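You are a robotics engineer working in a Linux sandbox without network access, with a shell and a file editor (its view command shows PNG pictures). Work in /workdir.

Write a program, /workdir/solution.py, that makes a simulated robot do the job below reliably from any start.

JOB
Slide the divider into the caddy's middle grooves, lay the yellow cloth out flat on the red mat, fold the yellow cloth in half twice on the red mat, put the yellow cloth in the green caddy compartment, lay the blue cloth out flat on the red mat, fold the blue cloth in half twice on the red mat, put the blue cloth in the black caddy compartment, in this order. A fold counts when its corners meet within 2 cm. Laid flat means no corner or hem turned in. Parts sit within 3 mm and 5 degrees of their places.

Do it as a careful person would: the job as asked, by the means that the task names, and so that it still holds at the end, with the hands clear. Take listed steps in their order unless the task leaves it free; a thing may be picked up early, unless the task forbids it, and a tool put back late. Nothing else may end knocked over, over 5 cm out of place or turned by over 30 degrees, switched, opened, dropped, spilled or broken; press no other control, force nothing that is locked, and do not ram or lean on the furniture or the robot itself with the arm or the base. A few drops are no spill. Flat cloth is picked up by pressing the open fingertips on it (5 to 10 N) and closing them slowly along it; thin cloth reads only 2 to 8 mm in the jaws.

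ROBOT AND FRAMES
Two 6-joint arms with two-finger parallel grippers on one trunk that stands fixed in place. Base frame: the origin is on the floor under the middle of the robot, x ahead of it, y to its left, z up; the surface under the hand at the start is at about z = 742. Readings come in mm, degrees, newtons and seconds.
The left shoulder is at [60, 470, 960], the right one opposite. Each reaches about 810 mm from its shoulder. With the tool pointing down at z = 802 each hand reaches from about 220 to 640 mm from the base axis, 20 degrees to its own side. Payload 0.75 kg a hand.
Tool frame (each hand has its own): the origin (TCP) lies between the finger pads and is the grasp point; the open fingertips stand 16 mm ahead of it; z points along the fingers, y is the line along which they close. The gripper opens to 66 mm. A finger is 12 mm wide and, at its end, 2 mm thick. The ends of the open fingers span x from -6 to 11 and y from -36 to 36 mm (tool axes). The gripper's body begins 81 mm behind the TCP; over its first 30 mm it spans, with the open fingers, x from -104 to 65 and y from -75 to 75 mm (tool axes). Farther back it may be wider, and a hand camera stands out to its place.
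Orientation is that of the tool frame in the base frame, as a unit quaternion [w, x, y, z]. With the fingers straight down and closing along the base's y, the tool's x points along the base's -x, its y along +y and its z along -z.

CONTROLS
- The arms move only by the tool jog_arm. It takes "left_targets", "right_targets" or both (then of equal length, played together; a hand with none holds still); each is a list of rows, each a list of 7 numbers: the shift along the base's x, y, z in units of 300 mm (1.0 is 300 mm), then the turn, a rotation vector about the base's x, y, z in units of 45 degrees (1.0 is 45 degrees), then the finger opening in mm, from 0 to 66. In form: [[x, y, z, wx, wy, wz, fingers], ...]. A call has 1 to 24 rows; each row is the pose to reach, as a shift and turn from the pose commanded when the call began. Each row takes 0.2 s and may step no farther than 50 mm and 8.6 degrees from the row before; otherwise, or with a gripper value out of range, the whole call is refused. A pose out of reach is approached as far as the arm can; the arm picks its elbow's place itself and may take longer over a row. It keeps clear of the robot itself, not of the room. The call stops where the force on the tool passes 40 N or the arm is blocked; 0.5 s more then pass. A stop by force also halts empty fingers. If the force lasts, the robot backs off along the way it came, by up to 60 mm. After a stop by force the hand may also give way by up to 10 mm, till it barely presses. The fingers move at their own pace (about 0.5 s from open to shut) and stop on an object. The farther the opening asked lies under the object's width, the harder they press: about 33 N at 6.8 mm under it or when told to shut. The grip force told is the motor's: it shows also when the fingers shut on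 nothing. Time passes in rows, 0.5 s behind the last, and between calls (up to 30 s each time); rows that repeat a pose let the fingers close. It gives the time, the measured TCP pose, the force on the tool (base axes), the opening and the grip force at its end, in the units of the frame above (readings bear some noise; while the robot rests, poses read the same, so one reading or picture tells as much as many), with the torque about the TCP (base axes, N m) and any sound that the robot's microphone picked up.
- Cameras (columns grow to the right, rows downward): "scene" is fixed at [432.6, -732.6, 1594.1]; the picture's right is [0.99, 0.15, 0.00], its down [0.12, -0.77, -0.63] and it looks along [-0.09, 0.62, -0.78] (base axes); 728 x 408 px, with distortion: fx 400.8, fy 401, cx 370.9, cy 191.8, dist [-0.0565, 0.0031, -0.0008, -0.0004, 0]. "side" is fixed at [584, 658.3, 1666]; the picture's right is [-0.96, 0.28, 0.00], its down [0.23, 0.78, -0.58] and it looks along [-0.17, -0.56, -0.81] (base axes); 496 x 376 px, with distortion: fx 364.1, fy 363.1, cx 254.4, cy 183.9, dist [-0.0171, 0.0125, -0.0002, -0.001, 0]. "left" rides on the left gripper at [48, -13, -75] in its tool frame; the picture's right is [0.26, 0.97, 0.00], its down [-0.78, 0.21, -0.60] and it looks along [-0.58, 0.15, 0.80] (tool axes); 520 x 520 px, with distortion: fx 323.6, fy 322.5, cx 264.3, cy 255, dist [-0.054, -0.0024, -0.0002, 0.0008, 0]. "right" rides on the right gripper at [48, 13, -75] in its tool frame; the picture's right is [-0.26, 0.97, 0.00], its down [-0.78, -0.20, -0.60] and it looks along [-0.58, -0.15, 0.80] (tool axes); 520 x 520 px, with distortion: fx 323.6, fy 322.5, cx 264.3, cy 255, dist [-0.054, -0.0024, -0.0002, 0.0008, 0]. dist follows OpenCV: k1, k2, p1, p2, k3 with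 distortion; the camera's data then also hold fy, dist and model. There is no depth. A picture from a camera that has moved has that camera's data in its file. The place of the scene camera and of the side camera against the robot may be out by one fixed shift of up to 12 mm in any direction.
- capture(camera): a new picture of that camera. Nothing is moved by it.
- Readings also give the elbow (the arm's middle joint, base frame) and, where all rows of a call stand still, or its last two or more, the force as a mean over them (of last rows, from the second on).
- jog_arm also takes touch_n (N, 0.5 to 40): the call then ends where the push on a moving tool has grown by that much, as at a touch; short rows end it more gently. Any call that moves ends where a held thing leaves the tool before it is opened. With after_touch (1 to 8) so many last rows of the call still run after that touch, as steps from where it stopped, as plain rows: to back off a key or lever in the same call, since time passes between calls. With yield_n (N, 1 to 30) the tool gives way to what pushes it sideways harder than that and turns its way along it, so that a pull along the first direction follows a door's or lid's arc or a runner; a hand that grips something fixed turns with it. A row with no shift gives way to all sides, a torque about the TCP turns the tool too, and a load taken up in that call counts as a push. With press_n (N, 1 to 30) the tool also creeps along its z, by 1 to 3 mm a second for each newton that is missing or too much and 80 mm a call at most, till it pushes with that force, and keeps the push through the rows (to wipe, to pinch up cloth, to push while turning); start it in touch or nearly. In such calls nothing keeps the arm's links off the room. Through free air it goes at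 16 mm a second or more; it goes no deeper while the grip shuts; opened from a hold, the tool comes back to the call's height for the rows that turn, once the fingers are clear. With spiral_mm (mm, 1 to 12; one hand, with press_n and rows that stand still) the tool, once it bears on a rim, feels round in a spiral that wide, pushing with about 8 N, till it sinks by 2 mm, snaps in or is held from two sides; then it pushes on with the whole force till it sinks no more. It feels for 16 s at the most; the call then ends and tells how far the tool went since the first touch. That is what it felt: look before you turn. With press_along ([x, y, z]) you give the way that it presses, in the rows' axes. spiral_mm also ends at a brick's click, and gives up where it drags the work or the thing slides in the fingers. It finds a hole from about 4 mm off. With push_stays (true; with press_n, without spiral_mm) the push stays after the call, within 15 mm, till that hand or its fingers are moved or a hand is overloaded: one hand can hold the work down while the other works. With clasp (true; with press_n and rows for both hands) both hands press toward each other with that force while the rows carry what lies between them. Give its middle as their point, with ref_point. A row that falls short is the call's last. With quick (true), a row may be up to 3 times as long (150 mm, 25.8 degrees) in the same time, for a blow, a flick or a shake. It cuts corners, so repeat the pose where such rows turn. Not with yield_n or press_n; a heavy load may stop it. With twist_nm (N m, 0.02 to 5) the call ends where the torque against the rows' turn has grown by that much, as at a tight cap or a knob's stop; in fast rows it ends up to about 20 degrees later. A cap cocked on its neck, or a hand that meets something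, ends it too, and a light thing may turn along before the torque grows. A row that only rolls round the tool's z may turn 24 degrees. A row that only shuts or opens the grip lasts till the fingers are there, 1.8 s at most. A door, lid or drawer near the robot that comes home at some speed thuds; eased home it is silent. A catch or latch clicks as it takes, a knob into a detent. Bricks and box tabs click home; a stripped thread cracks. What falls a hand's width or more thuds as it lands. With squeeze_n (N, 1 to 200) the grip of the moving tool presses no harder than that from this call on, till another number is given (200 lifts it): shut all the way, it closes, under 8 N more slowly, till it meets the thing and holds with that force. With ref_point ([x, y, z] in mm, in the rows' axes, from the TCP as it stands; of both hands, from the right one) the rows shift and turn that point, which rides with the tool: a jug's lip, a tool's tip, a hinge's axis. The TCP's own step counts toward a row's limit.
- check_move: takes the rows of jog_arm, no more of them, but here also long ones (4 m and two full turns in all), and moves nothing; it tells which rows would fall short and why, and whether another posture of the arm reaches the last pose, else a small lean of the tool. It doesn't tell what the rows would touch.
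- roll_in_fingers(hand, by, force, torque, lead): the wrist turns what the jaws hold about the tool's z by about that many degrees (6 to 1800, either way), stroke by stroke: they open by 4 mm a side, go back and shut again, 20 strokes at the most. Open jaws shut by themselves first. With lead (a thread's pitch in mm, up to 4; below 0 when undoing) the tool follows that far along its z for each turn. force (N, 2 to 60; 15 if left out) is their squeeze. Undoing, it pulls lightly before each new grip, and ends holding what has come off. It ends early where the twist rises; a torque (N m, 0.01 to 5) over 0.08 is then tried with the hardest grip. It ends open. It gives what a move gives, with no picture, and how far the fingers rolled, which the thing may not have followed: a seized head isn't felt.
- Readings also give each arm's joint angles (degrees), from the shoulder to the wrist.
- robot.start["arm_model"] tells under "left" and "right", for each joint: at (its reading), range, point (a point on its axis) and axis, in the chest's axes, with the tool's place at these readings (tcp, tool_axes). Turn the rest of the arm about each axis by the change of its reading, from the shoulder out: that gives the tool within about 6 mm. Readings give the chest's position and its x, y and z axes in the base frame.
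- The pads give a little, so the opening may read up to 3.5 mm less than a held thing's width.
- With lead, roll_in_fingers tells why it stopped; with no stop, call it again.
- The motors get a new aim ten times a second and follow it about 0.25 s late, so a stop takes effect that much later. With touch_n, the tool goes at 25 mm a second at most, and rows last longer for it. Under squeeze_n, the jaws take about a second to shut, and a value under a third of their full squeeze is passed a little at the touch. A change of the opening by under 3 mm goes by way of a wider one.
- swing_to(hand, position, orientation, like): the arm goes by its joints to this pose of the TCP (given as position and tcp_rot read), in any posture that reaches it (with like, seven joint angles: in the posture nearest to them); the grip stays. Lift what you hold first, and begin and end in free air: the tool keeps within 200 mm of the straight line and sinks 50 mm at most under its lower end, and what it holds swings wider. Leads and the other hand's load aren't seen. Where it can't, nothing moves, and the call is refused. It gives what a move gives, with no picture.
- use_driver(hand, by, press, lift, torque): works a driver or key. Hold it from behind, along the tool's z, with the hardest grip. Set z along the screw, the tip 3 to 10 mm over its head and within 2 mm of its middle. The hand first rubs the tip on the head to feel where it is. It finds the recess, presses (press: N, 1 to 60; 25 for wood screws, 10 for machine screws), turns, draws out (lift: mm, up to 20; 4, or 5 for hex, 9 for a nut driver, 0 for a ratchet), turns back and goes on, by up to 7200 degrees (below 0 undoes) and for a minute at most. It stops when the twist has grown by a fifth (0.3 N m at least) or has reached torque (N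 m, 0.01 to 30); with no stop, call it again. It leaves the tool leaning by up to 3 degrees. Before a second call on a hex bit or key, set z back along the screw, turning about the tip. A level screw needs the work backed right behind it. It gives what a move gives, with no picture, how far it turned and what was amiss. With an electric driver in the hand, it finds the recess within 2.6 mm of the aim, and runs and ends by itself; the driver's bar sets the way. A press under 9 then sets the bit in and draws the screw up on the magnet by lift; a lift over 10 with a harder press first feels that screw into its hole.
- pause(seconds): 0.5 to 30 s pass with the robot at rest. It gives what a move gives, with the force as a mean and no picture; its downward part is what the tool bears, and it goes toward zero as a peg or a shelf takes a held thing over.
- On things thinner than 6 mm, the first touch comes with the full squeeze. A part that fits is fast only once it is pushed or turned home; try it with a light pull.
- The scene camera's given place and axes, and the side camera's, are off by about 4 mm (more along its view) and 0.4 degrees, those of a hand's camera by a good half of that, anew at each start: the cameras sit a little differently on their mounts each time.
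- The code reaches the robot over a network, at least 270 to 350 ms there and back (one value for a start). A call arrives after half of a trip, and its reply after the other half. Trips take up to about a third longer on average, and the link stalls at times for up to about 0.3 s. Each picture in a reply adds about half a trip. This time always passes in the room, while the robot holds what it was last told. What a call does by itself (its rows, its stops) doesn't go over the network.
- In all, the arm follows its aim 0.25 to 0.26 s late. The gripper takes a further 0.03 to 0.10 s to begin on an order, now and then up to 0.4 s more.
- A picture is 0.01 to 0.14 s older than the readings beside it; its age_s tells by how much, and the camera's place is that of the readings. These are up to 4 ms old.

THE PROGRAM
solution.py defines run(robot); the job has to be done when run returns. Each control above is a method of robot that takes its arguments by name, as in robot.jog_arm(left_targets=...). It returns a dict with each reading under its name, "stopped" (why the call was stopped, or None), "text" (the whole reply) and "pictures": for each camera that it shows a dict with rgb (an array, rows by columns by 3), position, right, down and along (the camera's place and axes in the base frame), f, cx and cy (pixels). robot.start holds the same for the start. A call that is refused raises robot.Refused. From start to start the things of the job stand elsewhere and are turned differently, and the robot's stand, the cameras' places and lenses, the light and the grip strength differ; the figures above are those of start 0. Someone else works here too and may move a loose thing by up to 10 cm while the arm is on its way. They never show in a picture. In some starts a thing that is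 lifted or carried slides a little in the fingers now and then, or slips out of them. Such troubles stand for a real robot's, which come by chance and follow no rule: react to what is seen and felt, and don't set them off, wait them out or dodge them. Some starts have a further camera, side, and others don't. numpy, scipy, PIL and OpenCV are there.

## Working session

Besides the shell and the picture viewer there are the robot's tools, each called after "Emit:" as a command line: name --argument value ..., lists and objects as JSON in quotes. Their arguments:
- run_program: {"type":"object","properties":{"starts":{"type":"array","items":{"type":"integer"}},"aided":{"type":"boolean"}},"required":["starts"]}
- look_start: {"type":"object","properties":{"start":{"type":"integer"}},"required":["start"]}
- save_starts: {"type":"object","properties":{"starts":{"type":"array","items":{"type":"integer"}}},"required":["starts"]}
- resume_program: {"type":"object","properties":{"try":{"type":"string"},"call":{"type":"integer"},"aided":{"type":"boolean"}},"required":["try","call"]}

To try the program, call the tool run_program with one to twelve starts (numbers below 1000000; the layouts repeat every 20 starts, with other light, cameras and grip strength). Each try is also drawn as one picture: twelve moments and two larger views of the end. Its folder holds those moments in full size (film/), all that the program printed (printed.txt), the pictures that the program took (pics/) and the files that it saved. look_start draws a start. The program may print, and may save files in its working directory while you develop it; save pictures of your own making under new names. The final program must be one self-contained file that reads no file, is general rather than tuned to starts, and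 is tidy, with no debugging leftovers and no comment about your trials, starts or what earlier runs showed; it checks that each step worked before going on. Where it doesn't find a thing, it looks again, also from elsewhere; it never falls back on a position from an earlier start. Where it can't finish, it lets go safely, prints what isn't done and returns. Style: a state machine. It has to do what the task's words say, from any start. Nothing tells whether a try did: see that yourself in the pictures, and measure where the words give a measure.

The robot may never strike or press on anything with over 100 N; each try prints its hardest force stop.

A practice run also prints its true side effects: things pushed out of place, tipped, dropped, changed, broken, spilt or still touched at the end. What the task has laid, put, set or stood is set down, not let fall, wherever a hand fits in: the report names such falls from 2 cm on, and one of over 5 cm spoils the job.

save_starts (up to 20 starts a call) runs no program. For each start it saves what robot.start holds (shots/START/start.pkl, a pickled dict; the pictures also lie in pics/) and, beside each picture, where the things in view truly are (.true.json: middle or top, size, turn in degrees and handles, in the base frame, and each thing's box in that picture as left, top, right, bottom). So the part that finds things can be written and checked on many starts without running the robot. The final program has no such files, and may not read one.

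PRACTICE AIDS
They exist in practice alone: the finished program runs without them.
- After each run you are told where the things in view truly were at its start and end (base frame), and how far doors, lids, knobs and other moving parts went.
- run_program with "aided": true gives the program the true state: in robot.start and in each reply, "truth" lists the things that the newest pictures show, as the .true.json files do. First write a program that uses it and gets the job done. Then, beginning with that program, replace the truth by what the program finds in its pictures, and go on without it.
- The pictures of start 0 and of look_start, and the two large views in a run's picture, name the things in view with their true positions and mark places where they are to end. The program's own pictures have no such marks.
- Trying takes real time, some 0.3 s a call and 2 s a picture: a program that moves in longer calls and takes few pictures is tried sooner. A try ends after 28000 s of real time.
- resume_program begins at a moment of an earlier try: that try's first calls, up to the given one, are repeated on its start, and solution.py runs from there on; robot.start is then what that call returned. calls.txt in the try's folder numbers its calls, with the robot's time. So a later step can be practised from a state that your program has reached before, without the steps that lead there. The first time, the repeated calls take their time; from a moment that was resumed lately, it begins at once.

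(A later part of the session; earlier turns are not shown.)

View /workdir/pics/o.png

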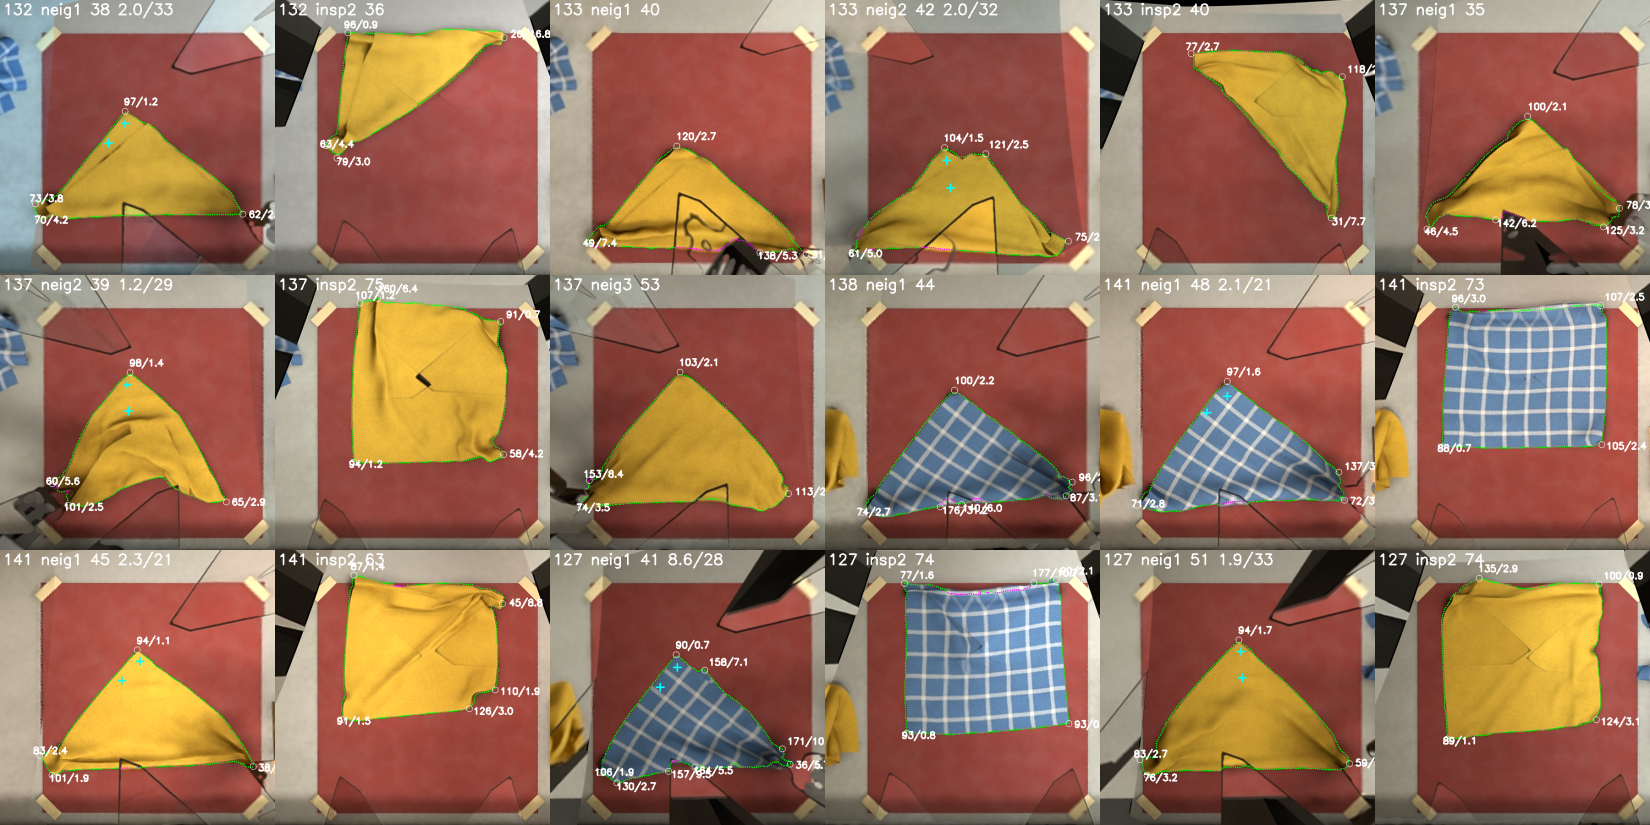

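```bash
cd /workdir/dev; rm -f ../pics/o.png; python3 charts.py 022 "[140,132]" "take_tail|take_any|inspect" 8 0.42 2>&1 | tail -3; grep -n "MOVE\|Refus" ../runs/022_start{132,133,138,140,141}/trace.txt | cut -c1-220 | head -50
```

```text
../runs/022_start133/trace.txt:227:   MOVE y:draw_out5  stopped in row 13 (right hand): the force on the tool passed its limit at 40 N (the readings are from after the stop); the commanded pose is now the measured one
../runs/022_start133/trace.txt:241:   MOVE y:draw_out6  stopped in row 6 (right hand): the force on the tool passed its limit at 40 N (the readings are from after the stop); the commanded pose is now the measured one
../runs/022_start133/trace.txt:262:   MOVE y:draw_out7  stopped in row 13 (left hand): the force on the tool passed its limit at 40 N (the readings are from after the stop); the commanded pose is now the measured one
../runs/022_start133/trace.txt:278:   MOVE y:draw_out8  stopped in row 4 (right hand): the force on the tool passed its limit at 40 N (the readings are from after the stop); the commanded pose is now the measured one
../runs/022_start133/trace.txt:292:   MOVE y:draw_out9  stopped in row 13 (right hand): the force on the tool passed its limit at 40 N (the readings are from after the stop); the commanded pose is now the measured one
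../runs/022_start133/trace.txt:308:   MOVE y:draw_out10  stopped in row 10 (left hand): the force on the tool passed its limit at 40 N (the readings are from after the stop); the commanded pose is now the measured one
../runs/022_start141/trace.txt:180:   MOVE b:stow1  out of reach
../runs/022_start141/trace.txt:250:   MOVE y:smooth1 take.pinch.pinch.touch_down the other arm is in the way
../runs/022_start141/trace.txt:255:   MOVE y:smooth1 take.pinch.pinch.touch_down the other arm is in the way
../runs/022_start141/trace.txt:260:   MOVE y:smooth1 take.pinch.pinch.touch_down the other arm is in the way
../runs/022_start141/trace.txt:269:   MOVE y:smooth2 take.pinch.pinch.touch_down the other arm is in the way
../runs/022_start141/trace.txt:274:   MOVE y:smooth2 take.pinch.pinch.touch_down the other arm is in the way
../runs/022_start141/trace.txt:279:   MOVE y:smooth2 take.pinch.pinch.touch_down the other arm is in the way
```

View /workdir/pics/o.png

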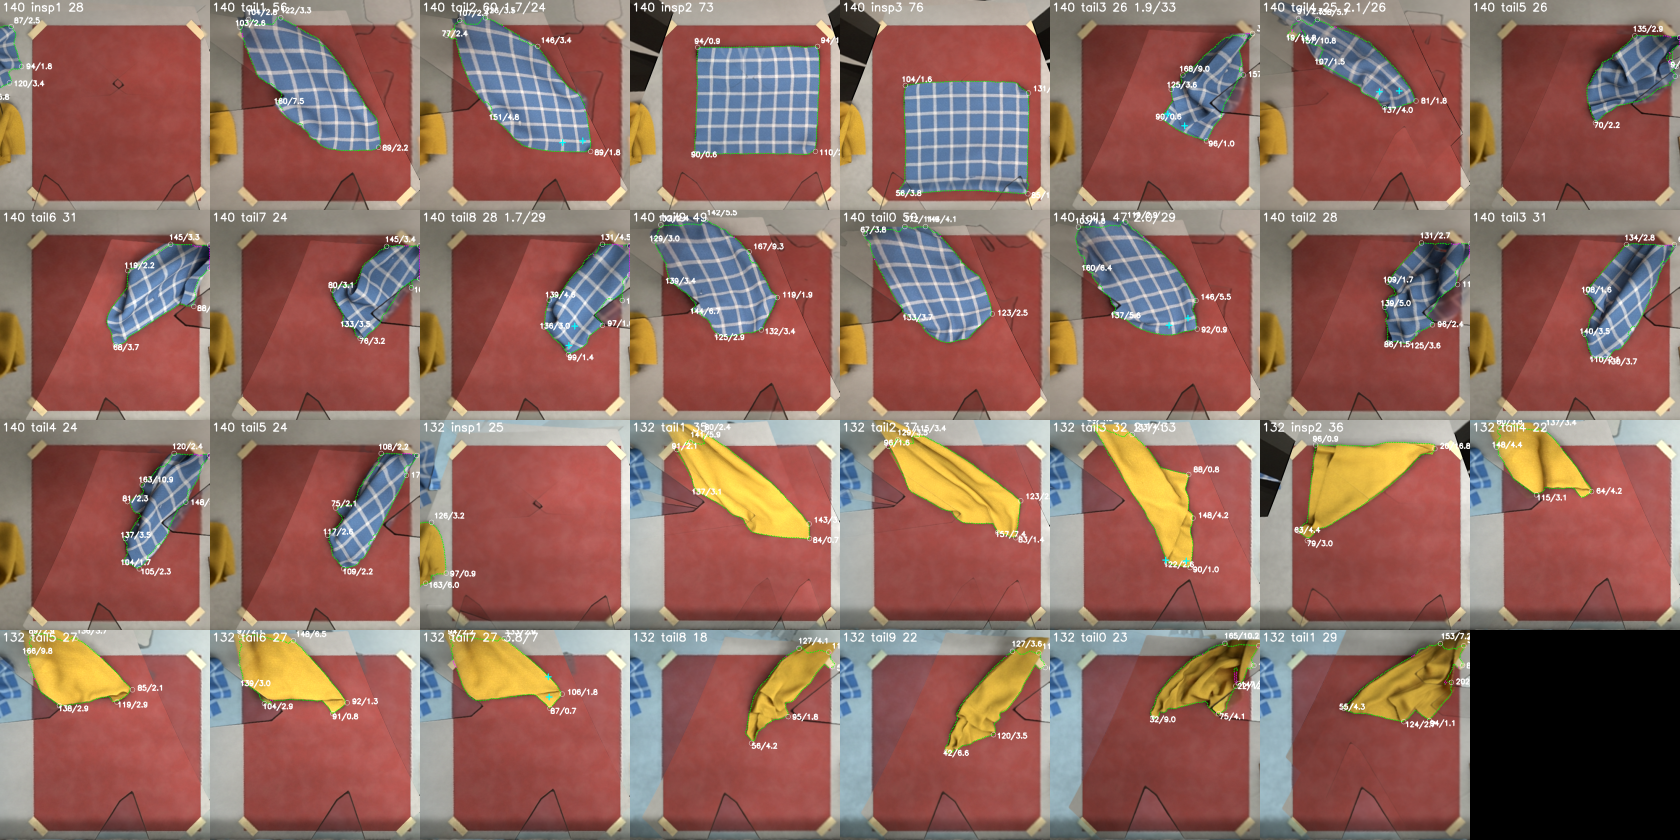

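```bash
cd /workdir/runs; sed -n 205,265p 022_start133/trace.txt | cut -c1-250; tail -12 022_start138/trace.txt | cut -c1-260
```

```text
#247 y:take_any2 take.pinch.pinch.touch_down t=464.9 n2   | r tip[ 573.1 -101.   751.8] aim[ 571.6 -102.6  743.8] yaw11 lean[13.  3.] F[2. 1. 2.] o47.9 g0
#248 y:take_any2 take.pinch.pinch.touch_down t=466.0 n1   | r tip[ 570.9 -102.5  744.9] aim[ 570.3 -101.   743.8] yaw11 lean[12.  2.] F[-11.  -8.   6.] o47.9 g0
#249 y:take_any2 take.pinch.pinch t=470.6 n14   | r tip[ 574.6 -100.7  744.9] aim[ 570.9 -102.5  744.9] yaw10 lean[12.  3.] F[-5. -3.  9.] o2.3 g25
PINCH y:take_any2 True [('right', 2.3, 24.8)]
== y:take_any2 -> draw_out t=471 real=1808  ([140.0, -143.0], 2.5)
#250 y:draw_out4  t=476.4 n24   | r tip[ 266.1  173.3 1178.1] aim[ 262.7  175.1 1197.9] yaw-15 lean[18. 56.] F[-2. -9. -4.] o1.7 g24
#251 y:draw_out4 park t=480.1 n13   | l tip[ 349.9  401.7 1044.9] aim[ 348.5  401.4 1034. ] yaw-46 lean[-0.  2.] F[ 4. -2.  1.] o66.0 g0
#252 y:draw_out4  t=485.7 n24   | r tip[581.2 -96.  885. ] aim[ 588.1 -100.3  877.2] yaw-16 lean[13. 12.] F[2. 2. 2.] o1.7 g24
#253 y:draw_out4  t=487.0 n2   | r tip[ 617.2 -128.3  830.2] aim[ 617.6 -125.1  833.5] yaw-16 lean[15.  9.] F[-8. -4.  1.] o1.7 g25
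== y:draw_out4 -> take_tail t=487 real=1886  
#254 y:take_tail6 see t=490.5 n13   | l tip[407.   73.7 989.5] aim[406.8  68.3 993.9] yaw-129 lean[3. 2.] F[-7.  9. -3.] o66.0 g0
== y:take_tail6 -> comb t=490 real=1913  (1.5, 0.6, 264)
#258 y:comb3 sweep t=495.7 n10   | l tip[458.4  14.4 811.9] aim[466.2  14.9 813. ] yaw-61 lean[ 7. -5.] F[-7. 10.  1.] o3.1 g0
#259 y:comb3 sweep.touch_down t=497.1 n2   | l tip[468.3  14.3 768.9] aim[466.2  14.9 765. ] yaw-59 lean[ 6. -7.] F[ 1. -2.  2.] o3.1 g0
#260 y:comb3 sweep.touch_down t=498.6 n3   | l tip[466.8  15.6 744.2] aim[464.7  15.3 744. ] yaw-60 lean[ 6. -7.] F[-2.  1.  4.] o2.9 g0
#261 y:comb3 sweep t=502.4 n15   | l tip[399.2  72.7 744.4] aim[380.   78.2 744.1] yaw-60 lean[ 8. -9.] F[ 16. -13.   0.] o4.0 g3
#262 y:comb3 sweep t=503.7 n2   | l tip[374.   85.2 790.2] aim[399.2  72.8 814.3] yaw-60 lean[ 5. -5.] F[ 0.  0. -4.] o3.4 g0
== y:comb3 -> take_tail t=504 real=1962  
#263 y:take_tail7 see t=506.8 n11   | l tip[ 410.2   59.3 1003. ] aim[406.8  68.3 993.9] yaw-130 lean[2. 1.] F[-8.  9. -4.] o65.8 g0
== y:take_tail7 -> draw_out t=507 real=1985  (1.5, 0.5, 300)
#267 y:draw_out5 park t=512.6 n14   | l tip[ 352.2  398.9 1039.6] aim[ 348.5  401.4 1034. ] yaw-46 lean[0. 1.] F[ 5. -0.  2.] o65.8 g0
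#268 y:draw_out5  t=515.9 n23 stopped in row 13 (right hand): the force on the tool passed its limit at 40 N (  | r tip[ 470.9   24.7 1074.4] aim[ 262.7  174.  1197.9] yaw12 lean[22. 27.] F[ 3.  4. -1.] o1.7 g24
   MOVE y:draw_out5  stopped in row 13 (right hand): the force on the tool passed its limit at 40 N (the readings are from after the stop); the commanded pose is now the measured one
#269 y:draw_out5 start_again.let_go t=520.4 n17   | r tip[471.1  14.9 828.8] aim[470.5  24.8 834.6] yaw11 lean[ 9. 10.] F[ 8.  9. -2.] o65.8 g0
== y:draw_out5 -> inspect t=520 real=2037  
#270 y:inspect3 inspect.see t=524.8 n17   | l tip[ 465.3  215.8 1020.6] aim[ 462.9  211.7 1025. ] yaw-127 lean[-1. -0.] F[-8.  6. -3.] o65.8 g0 | r tip[ 465.3 -191.6 1030.8] aim[ 462.2 -198.4 1024.8] yaw127 lean[-5. -1.] F[-1.  0. -4.] o65.8 g0
   corners [[385.0, 91.0], [398.0, -39.0], [452.0, -54.0], [543.0, 62.0]] free 0.90
== y:inspect3 -> take_any t=525 real=2047 14k [130  56 147 160] m19 r23 
#273 y:take_any3 take t=529.3 n8   | r tip[423.6  -0.6 856.6] aim[424.    4.  843.5] yaw80 lean[ 5. 17.] F[-0. -2.  1.] o48.2 g0
#275 y:take_any3 take.pinch.pinch.touch_down t=532.0 n4   | r tip[434.5  55.6 760.5] aim[434.5  63.8 764.9] yaw81 lean[ 2. 18.] F[ -8. -11.   2.] o48.2 g0
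#276 y:take_any3 take.pinch.pinch.touch_down t=533.3 n2   | r tip[438.7  68.  748.1] aim[434.6  69.4 743.9] yaw81 lean[ 3. 19.] F[ -8. -11.   5.] o48.2 g0
#277 y:take_any3 take.pinch.pinch t=538.4 n14   | r tip[443.7  75.7 748.1] aim[438.7  68.  748.1] yaw80 lean[ 4. 21.] F[-4. -6. 10.] o3.0 g33
PINCH y:take_any3 True [('right', 3.0, 33.1)]
== y:take_any3 -> draw_out t=538 real=2107  ([-55.0, 80.0], 0.8)
#278 y:draw_out6 park t=542.1 n13   | l tip[ 346.5  396.8 1035.9] aim[ 348.5  401.4 1034. ] yaw-46 lean[-0.  1.] F[ 5. -2.  2.] o65.8 g0
#279 y:draw_out6  t=544.1 n24 stopped in row 6 (right hand): the force on the tool passed its limit at 40 N (t  | r tip[424.3  66.  825.1] aim[ 374.4  114.7 1141.6] yaw81 lean[ 7. 14.] F[ 4.  7. -1.] o2.8 g33
   MOVE y:draw_out6  stopped in row 6 (right hand): the force on the tool passed its limit at 40 N (the readings are from after the stop); the commanded pose is now the measured one
#280 y:draw_out6 start_again.let_go t=548.2 n13   | r tip[428.5  62.  825. ] aim[423.8  66.1 834.5] yaw82 lean[ 8. 13.] F[10. 14. -2.] o65.9 g0
== y:draw_out6 -> inspect t=548 real=2160  
#281 y:inspect4 inspect.see t=551.6 n12   | l tip[ 460.8  214.  1021.9] aim[ 462.9  211.7 1025. ] yaw-126 lean[-1.  0.] F[-8.  5. -4.] o65.8 g0 | r tip[ 461.5 -190.9 1033. ] aim[ 462.2 -198.4 1024.8] yaw127 lean[-3.  1.] F[ 0.  1. -3.] o65.9 g0
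   corners [[377.0, 96.0], [344.0, -35.0], [451.0, -9.0], [500.0, 103.0]] free 1.00
== y:inspect4 -> take_any t=552 real=2170 13k [135 110 123 123] m30 r15 
#284 y:take_any4 take t=555.2 n6   | l tip[415.3  32.9 853.3] aim[415.1  26.3 853.4] yaw-91 lean[ 0. -6.] F[-6.  7. -1.] o48.0 g0
== y:take_any4 -> inspect t=555 real=2176  ([-1.0, -33.0], 1.6)
#286 y:inspect5 inspect.see t=558.2 n6   | l tip[ 466.2  205.1 1009.4] aim[ 462.9  211.7 1025. ] yaw-126 lean[-2. -1.] F[ 1. -0. -3.] o66.0 g0 | r tip[ 466.5 -199.8 1028.8] aim[ 462.2 -198.4 1024.8] yaw127 lean[ 0. -0.] F[10.  6.  4.] o65.9 g0
   corners [[378.0, 96.0], [342.0, -34.0], [451.0, -9.0], [501.0, 105.0]] free 1.00
== y:inspect5 -> take_any t=558 real=2184 13k [134 111 125 124] m31 r16 
#289 y:take_any5 take t=561.3 n4   | l tip[465.5 129.4 872. ] aim[465.8 122.9 858. ] yaw-117 lean[1. 0.] F[-6.  6. -1.] o48.2 g0
#291 y:take_any5 take.pinch.pinch.touch_down t=564.0 n4   | l tip[451.6  99.6 764.1] aim[455.1 100.2 765. ] yaw-117 lean[0. 0.] F[-6.  6.  2.] o48.2 g0
#292 y:take_any5 take.pinch.pinch.touch_down t=565.2 n2   | l tip[453.6  96.5 745.1] aim[457.6 100.6 744. ] yaw-117 lean[-0.  0.] F[-7.  6.  2.] o48.2 g0
#293 y:take_any5 take.pinch.pinch t=573.9 n14   | l tip[457.2  93.  743.5] aim[453.6  96.5 745.1] yaw-117 lean[ 0. -1.] F[-5.  4. 10.] o8.1 g9
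#294 y:take_any5 take.pinch.pinch t=575.1 n2   | l tip[457.2  93.  743.5] aim[457.2  93.  743.5] yaw-117 lean[ 0. -1.] F[-4.  2.  9.] o8.1 g10
#295 y:take_any5 take.pinch.pinch t=576.3 n2   | l tip[457.2  93.  743.5] aim[457.2  93.  743.5] yaw-117 lean[ 0. -1.] F[-4.  3.  8.] o8.1 g9
#296 y:take_any5 take.pinch.pinch t=583.8 n3   | l tip[457.2  93.6 744.3] aim[457.2  93.  743.5] yaw-117 lean[-0. -0.] F[-1.  1.  1.] o6.7 g16
PINCH y:take_any5 True [('left', 6.7, 15.9)]
== y:take_any5 -> draw_out t=584 real=2294  ([39.0, 88.0], 1.9)
#297 y:draw_out7  t=587.3 n24 stopped in row 13 (left hand): the force on the tool passed its limit at 40 N (t  | l tip[ 408.8   -1.4 1049.8] aim[ 265.9 -164.3 1198.4] yaw-107 lean[ 14. -19.] F[-6.  9. -9.] o0.6 g33
   MOVE y:draw_out7  stopped in row 13 (left hand): the force on the tool passed its limit at 40 N (the readings are from after the stop); the commanded pose is now the measured one
#298 y:draw_out7 start_again.let_go.park t=591.0 n13   | r tip[ 349.2 -399.4 1037.9] aim[ 348.4 -401.4 1033.8] yaw46 lean[-0. -1.] F[4. 2. 1.] o65.9 g0
#299 y:draw_out7 start_again.let_go t=595.1 n14   | l tip[402.6  -1.  829.4] aim[408.8  -1.4 834.9] yaw-107 lean[ 1. -3.] F[ 0. -0. -4.] o66.1 g0
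== y:draw_out7 -> inspect t=595 real=2348  
#165 b:comb4 sweep t=321.5 n10   | l tip[407.9 -29.3 808.4] aim[405.3 -35.3 812.7] yaw-61 lean[ 5. -4.] F[-8. 12. -0.] o2.3 g0
#166 b:comb4 sweep.touch_down t=322.7 n2   | l tip[406.3 -39.3 770. ] aim[405.4 -35.3 764.7] yaw-60 lean[ 5. -7.] F[0. 0. 2.] o2.3 g0
#167 b:comb4 sweep.touch_down t=324.1 n3   | l tip[401.6 -35.1 744.4] aim[404.6 -32.5 743.7] yaw-60 lean[ 5. -7.] F[ 1. -2.  3.] o2.3 g0
#168 b:comb4 sweep t=328.0 n15   | l tip[318.6  -1.9 744.2] aim[293.4  -1.4 744.3] yaw-59 lean[ 6. -9.] F[11. -9.  5.] o2.3 g0
#169 b:comb4 sweep t=329.3 n2   | l tip[292.2   5.6 788.9] aim[318.8  -1.8 813.9] yaw-60 lean[ 3. -6.] F[-0. -1. -3.] o2.3 g0
== b:comb4 -> take_tail t=329 real=1208  
#170 b:take_tail9 see t=332.4 n11   | l tip[ 405.9   53.1 1004.4] aim[407.   63.7 993.8] yaw-130 lean[1. 3.] F[-6.  6. -2.] o65.9 g0
== b:take_tail9 -> draw_out t=332 real=1230  (2.4, 1.6, 332)
#174 b:draw_out6 park t=338.1 n14   | l tip[ 353.   399.9 1039.4] aim[ 348.6  401.6 1033.7] yaw-46 lean[1. 1.] F[ 4. -2.  2.] o65.9 g0
#175 b:draw_out6  t=342.6 n15   | r tip[ 616.1 -134.1  803.8] aim[ 619.4 -132.   821.9] yaw121 lean[15.  9.] F[-2.  0. -4.] o66.3 g0
#176 b:draw_out6  t=343.8 n2   | l tip[ 349.2  402.7 1034.3] aim[ 348.6  401.6 1033.7] yaw-45 lean[ 0. -0.] F[ 5. -2.  2.] o65.9 g0
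#177 b:draw_out6  t=347.5 n14   | r tip[ 359.9 -397.7 1060. ] aim[ 348.3 -401.3 1033.5] yaw46 lean[ 2. -3.] F[6. 2. 3.] o66.3 g0
```

```bash
cd /workdir/runs; grep -n "draw_out[2-4]\|take_tail[34] " 022_start140/trace.txt | cut -c1-200 | head -40; sed -n 243,256p 022_start141/trace.txt | cut -c1-290
```

```text
111:#135 b:draw_out2  t=267.7 n24   | r tip[ 270.8  200.1 1180.7] aim[ 264.6  197.8 1195.8] yaw114 lean[20. 66.] F[ 1. -4. -2.] o2.0 g25
112:#136 b:draw_out2  t=268.9 n1   | r tip[ 266.7  200.2 1186.8] aim[ 264.6  197.8 1195.8] yaw114 lean[19. 66.] F[-2. -9. -6.] o2.0 g24
113:#137 b:draw_out2 park t=272.4 n13   | l tip[ 350.2  399.1 1036.4] aim[ 348.6  401.4 1033.9] yaw-47 lean[-0.  1.] F[ 4. -2.  2.] o64.5 g0
114:#138 b:draw_out2  t=278.0 n24   | r tip[570.5 -70.3 912.9] aim[576.1 -66.6 897.9] yaw113 lean[17. 17.] F[2. 1. 2.] o2.0 g24
115:#139 b:draw_out2  t=279.4 n3   | r tip[ 616.7 -104.7  828.4] aim[ 620.2 -103.6  832.4] yaw113 lean[19. 13.] F[-6. -4.  1.] o2.0 g24
116:== b:draw_out2 -> take_tail t=279 real=960  
117:#140 b:take_tail3 see t=282.7 n12   | l tip[406.7  97.2 991.4] aim[406.9  91.4 993.9] yaw-129 lean[2. 4.] F[-7.  8. -3.] o64.5 g0
118:#144 b:take_tail3 take t=288.8 n14   | l tip[408.3  36.5 857.5] aim[408.2  33.4 857.9] yaw-35 lean[0. 2.] F[-6.  8. -0.] o48.6 g0
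119:#146 b:take_tail3 take.pinch.pinch.touch_down t=291.2 n3   | l tip[421.2  16.8 764.2] aim[428.9  19.3 764.9] yaw-35 lean[-0.  1.] F[-9. 10.  1.] o48.6 g0
120:#147 b:take_tail3 take.pinch.pinch.touch_down t=292.7 n3   | l tip[435.1  21.6 744. ] aim[434.3  21.1 743.9] yaw-34 lean[0. 0.] F[-8.  9.  2.] o48.6 g0
121:#148 b:take_tail3 take.pinch.pinch t=297.3 n14   | l tip[438.7  15.2 742.3] aim[435.1  21.6 744. ] yaw-34 lean[ 1. -1.] F[-6.  6.  8.] o1.9 g33
122:PINCH b:take_tail3 True [('left', 1.9, 32.8)]
123:#149 b:take_tail3 let_go t=302.1 n20   | r tip[ 614.6 -111.1  813.2] aim[ 617.3 -104.1  835.5] yaw114 lean[17. 12.] F[ 1.  0. -4.] o65.9 g0
124:== b:take_tail3 -> draw_out t=302 real=1083  (0.6, 0.5, 241)
125:#150 b:draw_out3 park t=305.7 n13   | r tip[ 356.5 -391.  1062.9] aim[ 348.5 -401.4 1033.7] yaw46 lean[ 2. -2.] F[4. 2. 3.] o65.9 g0
126:#151 b:draw_out3  t=311.3 n24   | l tip[ 295.9 -116.1 1182.6] aim[ 289.9 -118.8 1198.7] yaw-94 lean[ 21. -46.] F[-3.  9. -5.] o1.9 g32
127:#152 b:draw_out3  t=313.1 n5   | l tip[ 266.2 -141.8 1204.8] aim[ 265.1 -141.  1200. ] yaw-94 lean[ 19. -53.] F[0. 0. 2.] o1.9 g33
128:#153 b:draw_out3  t=318.8 n24   | l tip[584.6 136.4 879.7] aim[591.  133.9 878.1] yaw-95 lean[11. -9.] F[-4.  2.  1.] o1.9 g33
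129:#154 b:draw_out3  t=320.0 n2   | l tip[619.3 158.4 836.1] aim[620.7 159.1 834.3] yaw-95 lean[14. -8.] F[0. 0. 1.] o1.9 g33
130:== b:draw_out3 -> take_tail t=320 real=1176  
131:#155 b:take_tail4 see t=323.7 n14   | r tip[407.2 -41.5 989.6] aim[407.3 -37.4 993.3] yaw130 lean[7. 2.] F[-7. -7. -1.] o65.9 g0
132:#159 b:take_tail4 see t=327.0 n3   | r tip[483.3 -47.6 945.6] aim[486.6 -50.4 943.5] yaw131 lean[12.  6.] F[-3. -3.  1.] o65.9 g0
133:#163 b:take_tail4 take t=333.6 n16   | r tip[435.1 -26.9 847.8] aim[430.8 -22.5 847.4] yaw22 lean[14.  4.] F[2. 2. 3.] o48.4 g0
134:#165 b:take_tail4 take.pinch.pinch.touch_down t=336.2 n4   | r tip[495.5   2.9 759.1] aim[498.7   8.3 764.8] yaw3 lean[29. -0.] F[ -8. -11.   3.] o48.4 g0
135:#166 b:take_tail4 take.pinch.pinch.touch_down t=337.7 n2   | r tip[503.2  14.3 748. ] aim[500.9  12.3 743.8] yaw2 lean[31.  2.] F[ -8. -11.   5.] o47.4 g0
136:#167 b:take_tail4 take.pinch.pinch t=343.7 n14   | r tip[506.4  21.  747.6] aim[503.2  14.3 748. ] yaw2 lean[33.  3.] F[-3. -7. 10.] o2.1 g26
137:PINCH b:take_tail4 True [('right', 2.1, 26.2)]
138:#168 b:take_tail4 lay t=348.1 n18   | l tip[606.4 167.2 981.9] aim[602.3 165.4 982.4] yaw-55 lean[19. -9.] F[-12.   7.  -4.] o1.9 g33 | r tip[594.1 -30.6 965.2] aim[601.8 -33.9 979.7] yaw42 lean[2
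139:#169 b:take_tail4 lay t=351.7 n13   | l tip[284.  164.2 764.1] aim[282.  166.7 752.9] yaw-55 lean[ 1. -1.] F[ 1. -0.  3.] o1.9 g34 | r tip[285.9 -42.5 756.3] aim[281.8 -36.3 752.8] yaw41 lean[ 1. 
140:#170 b:take_tail4 let_go t=354.2 n6   | l tip[277.6 171.1 809.8] aim[283.  164.6 820.9] yaw-55 lean[0. 0.] F[-1.  1. -4.] o66.1 g0
141:== b:take_tail4 -> take_neighbour t=354 real=1342  (1.2, -0.2, 247)
144:#175 b:draw_out4  t=364.3 n24   | r tip[ 269.2  203.6 1186.3] aim[ 263.5  197.7 1195.8] yaw81 lean[19. 66.] F[ -4. -12.  -5.] o1.9 g25
145:#176 b:draw_out4  t=365.3 n1   | r tip[ 264.8  204.2 1182.7] aim[ 263.5  197.7 1195.8] yaw81 lean[19. 66.] F[ 6. 16.  5.] o1.9 g26
146:#177 b:draw_out4 park t=368.4 n11   | l tip[ 351.7  400.  1037.7] aim[ 348.6  401.4 1033.9] yaw-46 lean[0. 1.] F[ 6. -1.  2.] o66.1 g0
147:#178 b:draw_out4  t=374.1 n24   | r tip[566.4 -74.6 920.9] aim[575.  -66.8 897.9] yaw80 lean[17. 18.] F[1. 1. 2.] o1.9 g25
148:#179 b:draw_out4  t=375.7 n4   | r tip[ 615.4 -105.6  825.4] aim[ 619.1 -103.9  832.5] yaw80 lean[18. 13.] F[-13.  -8.   1.] o1.9 g25
149:== b:draw_out4 -> take_tail t=376 real=1442  
#287 y:take_neighbour1 lay t=623.4 n14   | l tip[590.8 119.4 756.5] aim[596.  118.5 749.8] yaw-94 lean[ 9. -8.] F[-1.  0.  2.] o2.3 g21 | r tip[ 589.5 -130.7  746.1] aim[ 598.4 -129.6  751.2] yaw74 lean[11.  7.] F[-11.  -8.   6.] o2.3 g21
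#288 y:take_neighbour1 start_again.let_go t=626.0 n6   | l tip[578.5 125.2 806. ] aim[582.4 124.6 829. ] yaw-95 lean[ 8. -7.] F[ 3. -2. -4.] o65.9 g0 | r tip[ 585.2 -138.9  799.1] aim[ 581.3 -136.4  819.8] yaw74 lean[10.  7.] F[11.  6. -4.] o66.1 g0
== y:take_neighbour1 -> inspect t=626 real=2457  
#289 y:inspect2 inspect.see t=628.7 n8   | l tip[ 416.5  193.3 1035.8] aim[ 404.9  196.  1023.4] yaw-126 lean[-0. -1.] F[ 7. -6.  2.] o65.9 g0 | r tip[ 412.8 -210.2 1038. ] aim[ 406.4 -214.2 1024.8] yaw126 lean[-1.  1.] F[6. 4. 1.] o66.1 g0
   corners [[344.0, 147.0], [386.0, -89.0], [597.0, -167.0], [607.0, 132.0]] free 0.97
== y:inspect2 -> smooth t=629 real=2471 63k [240 225 299 263] m26 r30 
#294 y:smooth1 take t=634.7 n6   | l tip[389.5 159.9 868. ] aim[392.2 157.3 856.7] yaw-94 lean[1. 0.] F[-0. -1.  3.] o48.0 g0 | r tip[412.9 -89.5 863.7] aim[421.1 -85.  857.8] yaw126 lean[ 0. -0.] F[-5. -7. -0.] o47.7 g0
   MOVE y:smooth1 take.pinch.pinch.touch_down the other arm is in the way
PINCH y:smooth1 False [('left', 48.0, 0.1), ('right', 47.7, 0.1)]
#297 y:smooth1 take.unpinch t=639.8 n8   | l tip[388.5 159.9 841.2] aim[389.5 159.9 868. ] yaw-94 lean[1. 0.] F[ 1. -1.  2.] o47.9 g0 | r tip[417.1 -85.9 840.8] aim[412.9 -89.5 863.6] yaw126 lean[1. 0.] F[-1.  0.  2.] o47.7 g0
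#298 y:smooth1 take.unpinch t=641.1 n2   | l tip[383.8 163.9 874. ] aim[387.1 159.9 889.8] yaw-94 lean[-1.  1.] F[ 1. -1. -3.] o47.9 g0 | r tip[413.  -90.3 872.6] aim[417.2 -86.  890.7] yaw126 lean[-0. -1.] F[ 0. -1. -4.] o47.7 g0
#299 y:smooth1 take t=642.3 n1   | l tip[395.2 149.2 868.4] aim[397.  150.8 856.7] yaw-95 lean[ 0. -1.] F[-6.  4. -0.] o47.9 g0 | r tip[422.9 -80.7 872.2] aim[425.4 -82.8 857.8] yaw123 lean[1. 1.] F[-7. -7. -1.] o47.7 g0
   MOVE y:smooth1 take.pinch.pinch.touch_down the other arm is in the way
PINCH y:smooth1 False [('left', 47.9, 0.0), ('right', 47.7, 0.0)]
```

```bash
cd /workdir/dev; cat show.py | head -40; rm -f ../pics/o.png; python3 show.py 022 "[140]" "take_any2,take_tail3 ,take_tail4 ,take_neighbour2,take_tail5 " 5 330 2>&1 | tail -3
```

```text
import sys; sys.path.insert(0,'/workdir/dev')
from lib import *
def pics(run, pats, cams=None, half=330, centre=(450,20,880)):
    out=[]
    for k,p,r in caps(run):
        if any(re.search(t, r['tag']) for t in pats) and (cams is None or k in cams):
            im=p['rgb'][:,:,::-1].copy()
            if k in('scene','side'):
                u,v=proj(p,[centre])[0]; h=int(half*p['f']/np.linalg.norm(np.array(centre)-p['position']))
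                im=cv2.getRectSubPix(im,(2*h,2*h),(float(u),float(v))); im=cv2.resize(im,(520,520),interpolation=cv2.INTER_CUBIC)
            cv2.putText(im,'%s %s %s'%(run.split('start')[-1],k[:2],r['tag']),(5,28),0,0.95,(0,255,0),2)
            out.append(im)
    return out
import re
if __name__=='__main__':
    ims=[]
    for k in eval(sys.argv[2]):
        ims+=pics('/workdir/runs/%s_start%d'%(sys.argv[1],k),sys.argv[3].split(','),sys.argv[6].split(',') if len(sys.argv)>6 else None)
    grid(ims,int(sys.argv[4]),'/workdir/pics/o.png',int(sys.argv[5]))
```

View /workdir/pics/o.png

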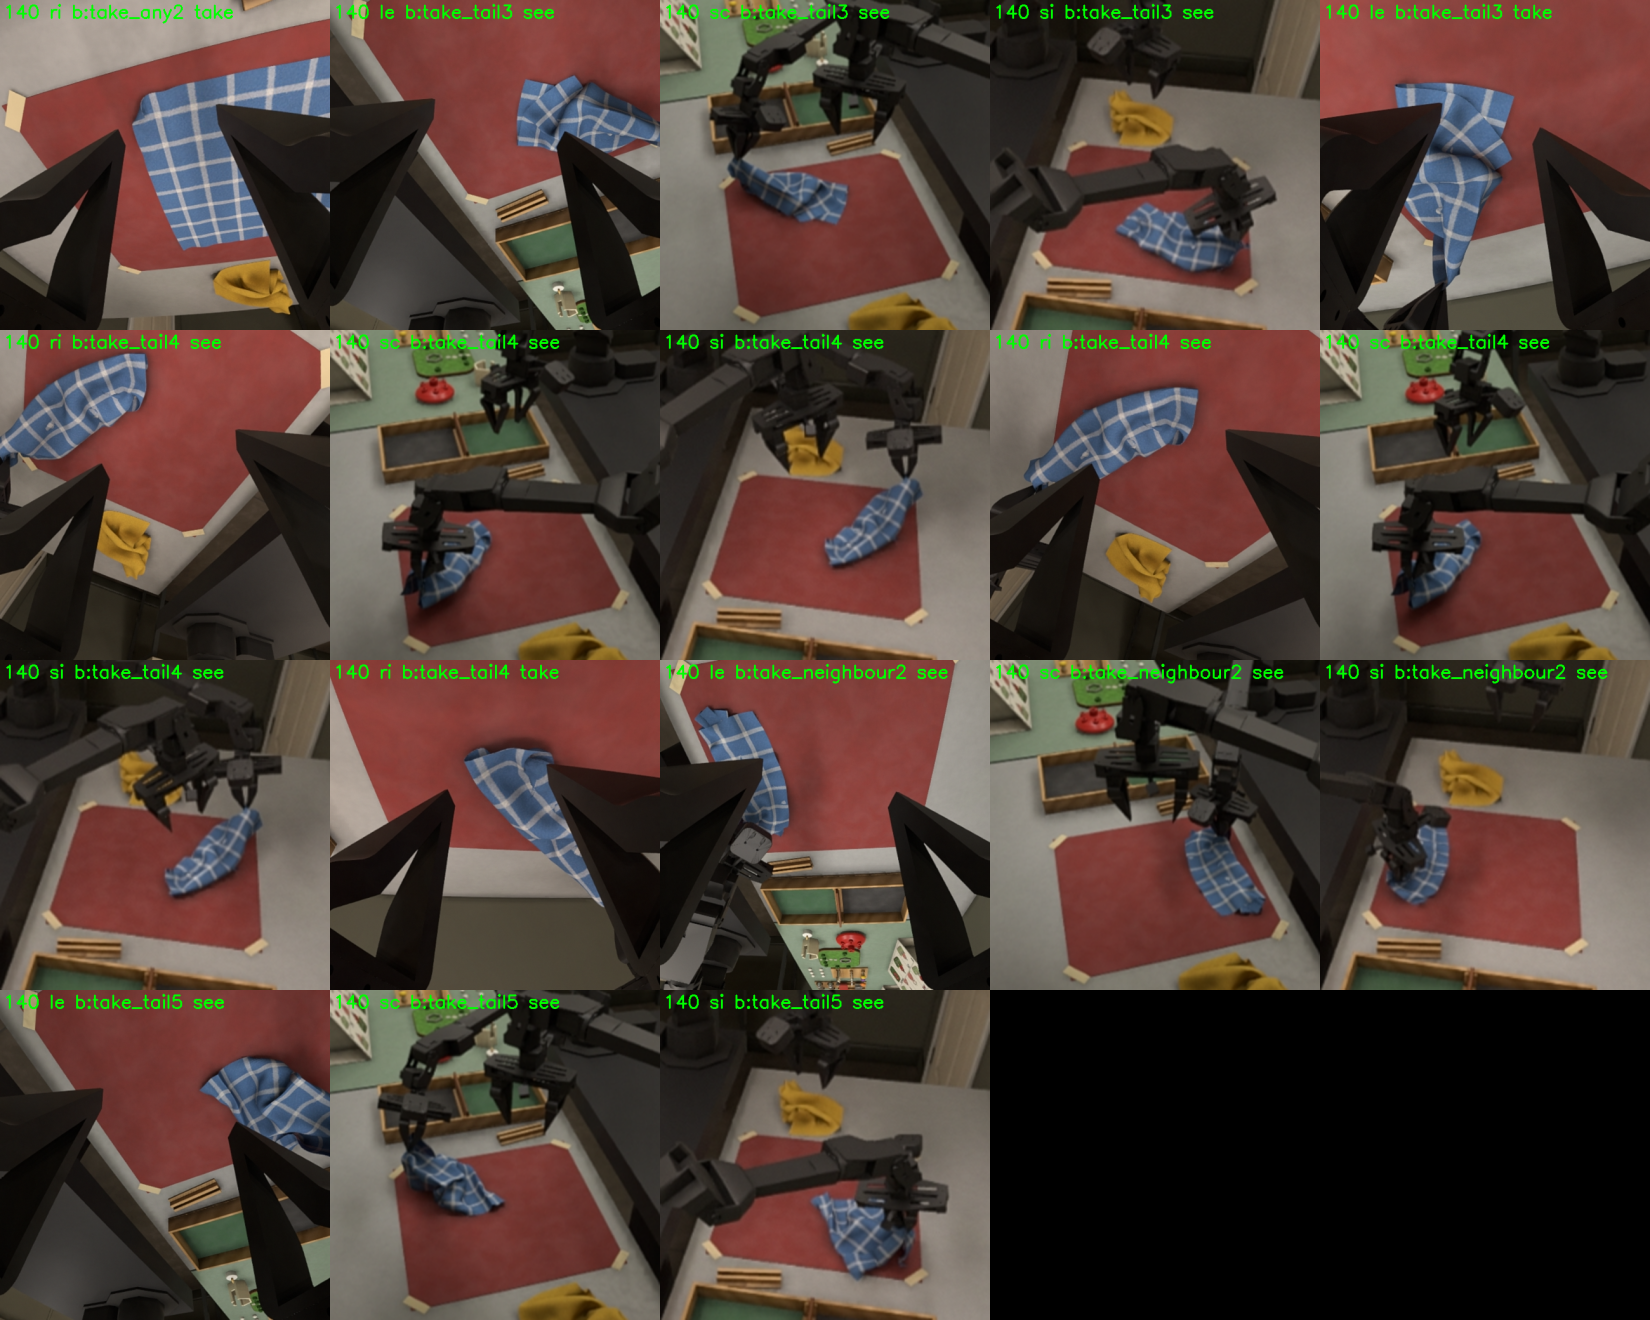

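```bash
cd /workdir/dev; cat ears.py; rm -f ../pics/o.png; python3 ears.py 022 "[127,134,136,137,142,139]" inspect 12 2>&1 | tail -3
```

```text
import sys; sys.path.insert(0,'/workdir/dev')
from charts import *
# ears.py RUN "[starts]" stateRegex ncols : the worst corner in the nearest camera
ims=[]
for k in eval(sys.argv[2]):
    run='/workdir/runs/%s_start%d'%(sys.argv[1],k); C=caps(run); prev=''
    for st in states(run):
        last,prev=prev,st
        if not re.search(sys.argv[3],st): continue
        ps=[(c,p) for c,p,r in C if r['tag'].startswith(st+' ') and 'see' in r['tag'] and c in HANDS]
        if not ps: continue
        ch=Chart(mat_of(run),'yellow' if st[0]=='y' else 'blue',[view_of(p) for c,p in ps])
        if ch.area<83000: continue
        q=Quad(ch); w=q.missing.argmax(); xy=q.corners[w]
        c,p=max(ps,key=lambda cp: view_of(cp[1]).sharpness_at(at(xy,743)))
        u,v=view_of(p).project(np.array([at(xy+20*unit(ch.middle-xy),743)]))[0]
        im=cv2.resize(cv2.getRectSubPix(p['rgb'][:,:,::-1].copy(),(80,80),(float(u),float(v))),(260,260),interpolation=cv2.INTER_CUBIC)
        cv2.putText(im,'%d %s c%d m%.0f'%(k,last[2:],w,q.missing[w]),(5,20),0,0.6,(0,255,0),2); ims.append(im)
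grid(ims,int(sys.argv[4]),'/workdir/pics/o.png')
```

View /workdir/pics/o.png

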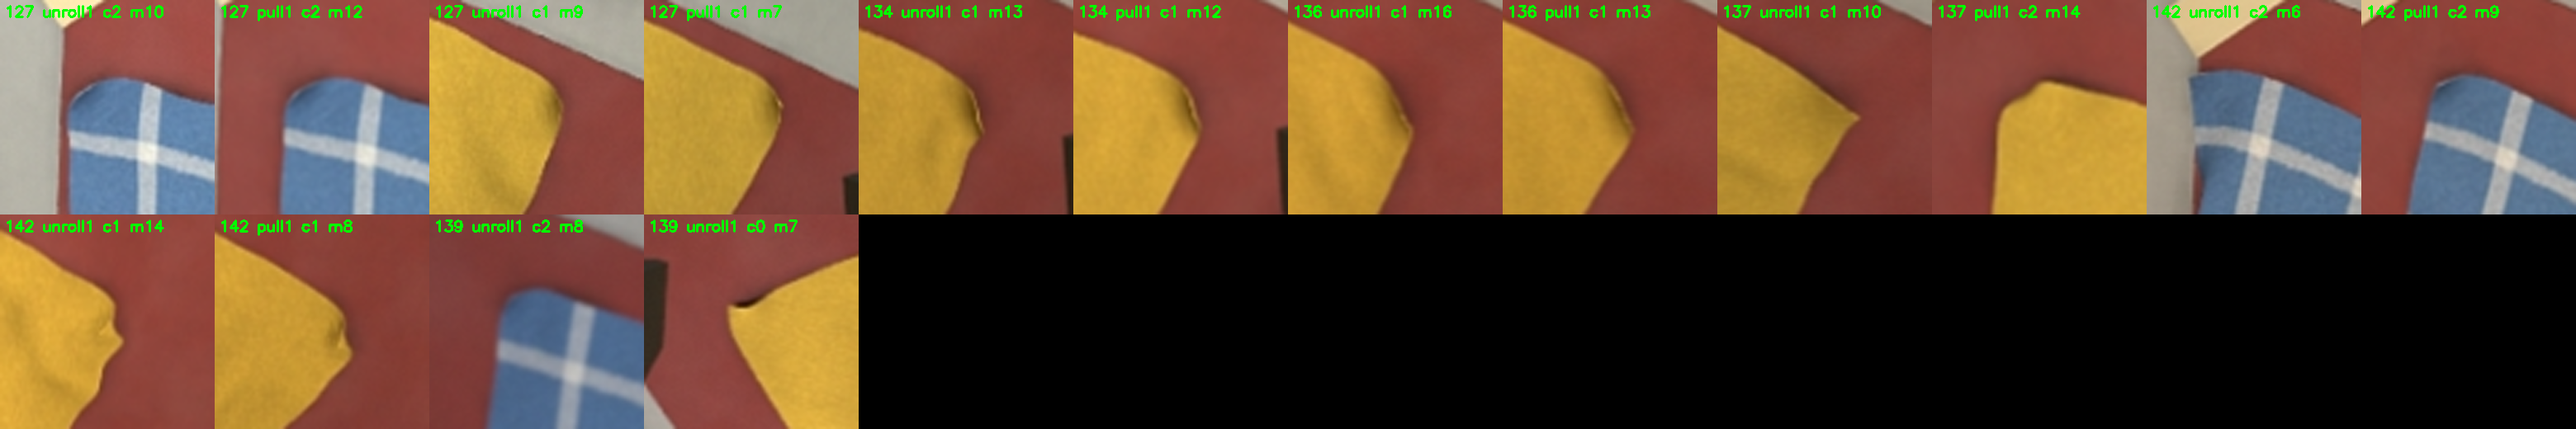

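```bash
cd /workdir/dev; cat flat.py; rm -f ../pics/o.png; python3 flat.py 022 "[127,134,136,137,142,139,141]" "check_once" 5 175 120 0.7 2>&1 | tail -3
```

```text
import sys; sys.path.insert(0,'/workdir/dev')
from charts import *
# flat.py RUN "[starts]" stateRegex ncols halfx halfy mmPerPx [cam]: rectified view of one camera
ims=[]; hx,hy,res=map(float,sys.argv[5:8]); cams=sys.argv[8].split(',') if len(sys.argv)>8 else HANDS
for k in eval(sys.argv[2]):
    run='/workdir/runs/%s_start%d'%(sys.argv[1],k); C=caps(run)
    for st in states(run):
        if not re.search(sys.argv[3],st): continue
        ps=[(c,p,r) for c,p,r in C if r['tag'].startswith(st+' ') and 'closeup' not in r['tag'] and c in HANDS]
        if not ps: continue
        z=751 if 'stow' in st else 744; mat=mat_of(run)
        ch=Chart(Frame(mat.world([0,-405]),0) if 'stow' in st else mat,'yellow' if st[0]=='y' else 'blue',[any_view(*x) for x in ps[:2]],z)
        if ch.area<3000: continue
        g=np.stack(np.meshgrid(np.arange(hx,-hx,-res),np.arange(hy,-hy,-res),indexing='ij'),-1)+ch.middle
        pts=np.concatenate([g,np.full((*g.shape[:2],1),z)],-1)
        for c,p,r in ps[:2]:
            if c not in cams: continue
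            v=view_of(p); px=v.project(pts.reshape(-1,3)).astype(np.float32).reshape(*pts.shape[:2],2)
            im=np.clip(cv2.remap(v.rgb,px,None,cv2.INTER_CUBIC)[...,::-1]*1.15,0,255).astype(np.uint8).copy()
            cv2.line(im,(8,im.shape[0]-8),(8+int(20/res),im.shape[0]-8),(255,255,255),2)
            cv2.putText(im,'%d %s%s %s'%(k,st[0],st[-1],c[0]),(5,18),0,0.6,(0,255,0),2); ims.append(im)
grid(ims,int(sys.argv[4]),'/workdir/pics/o.png')
```

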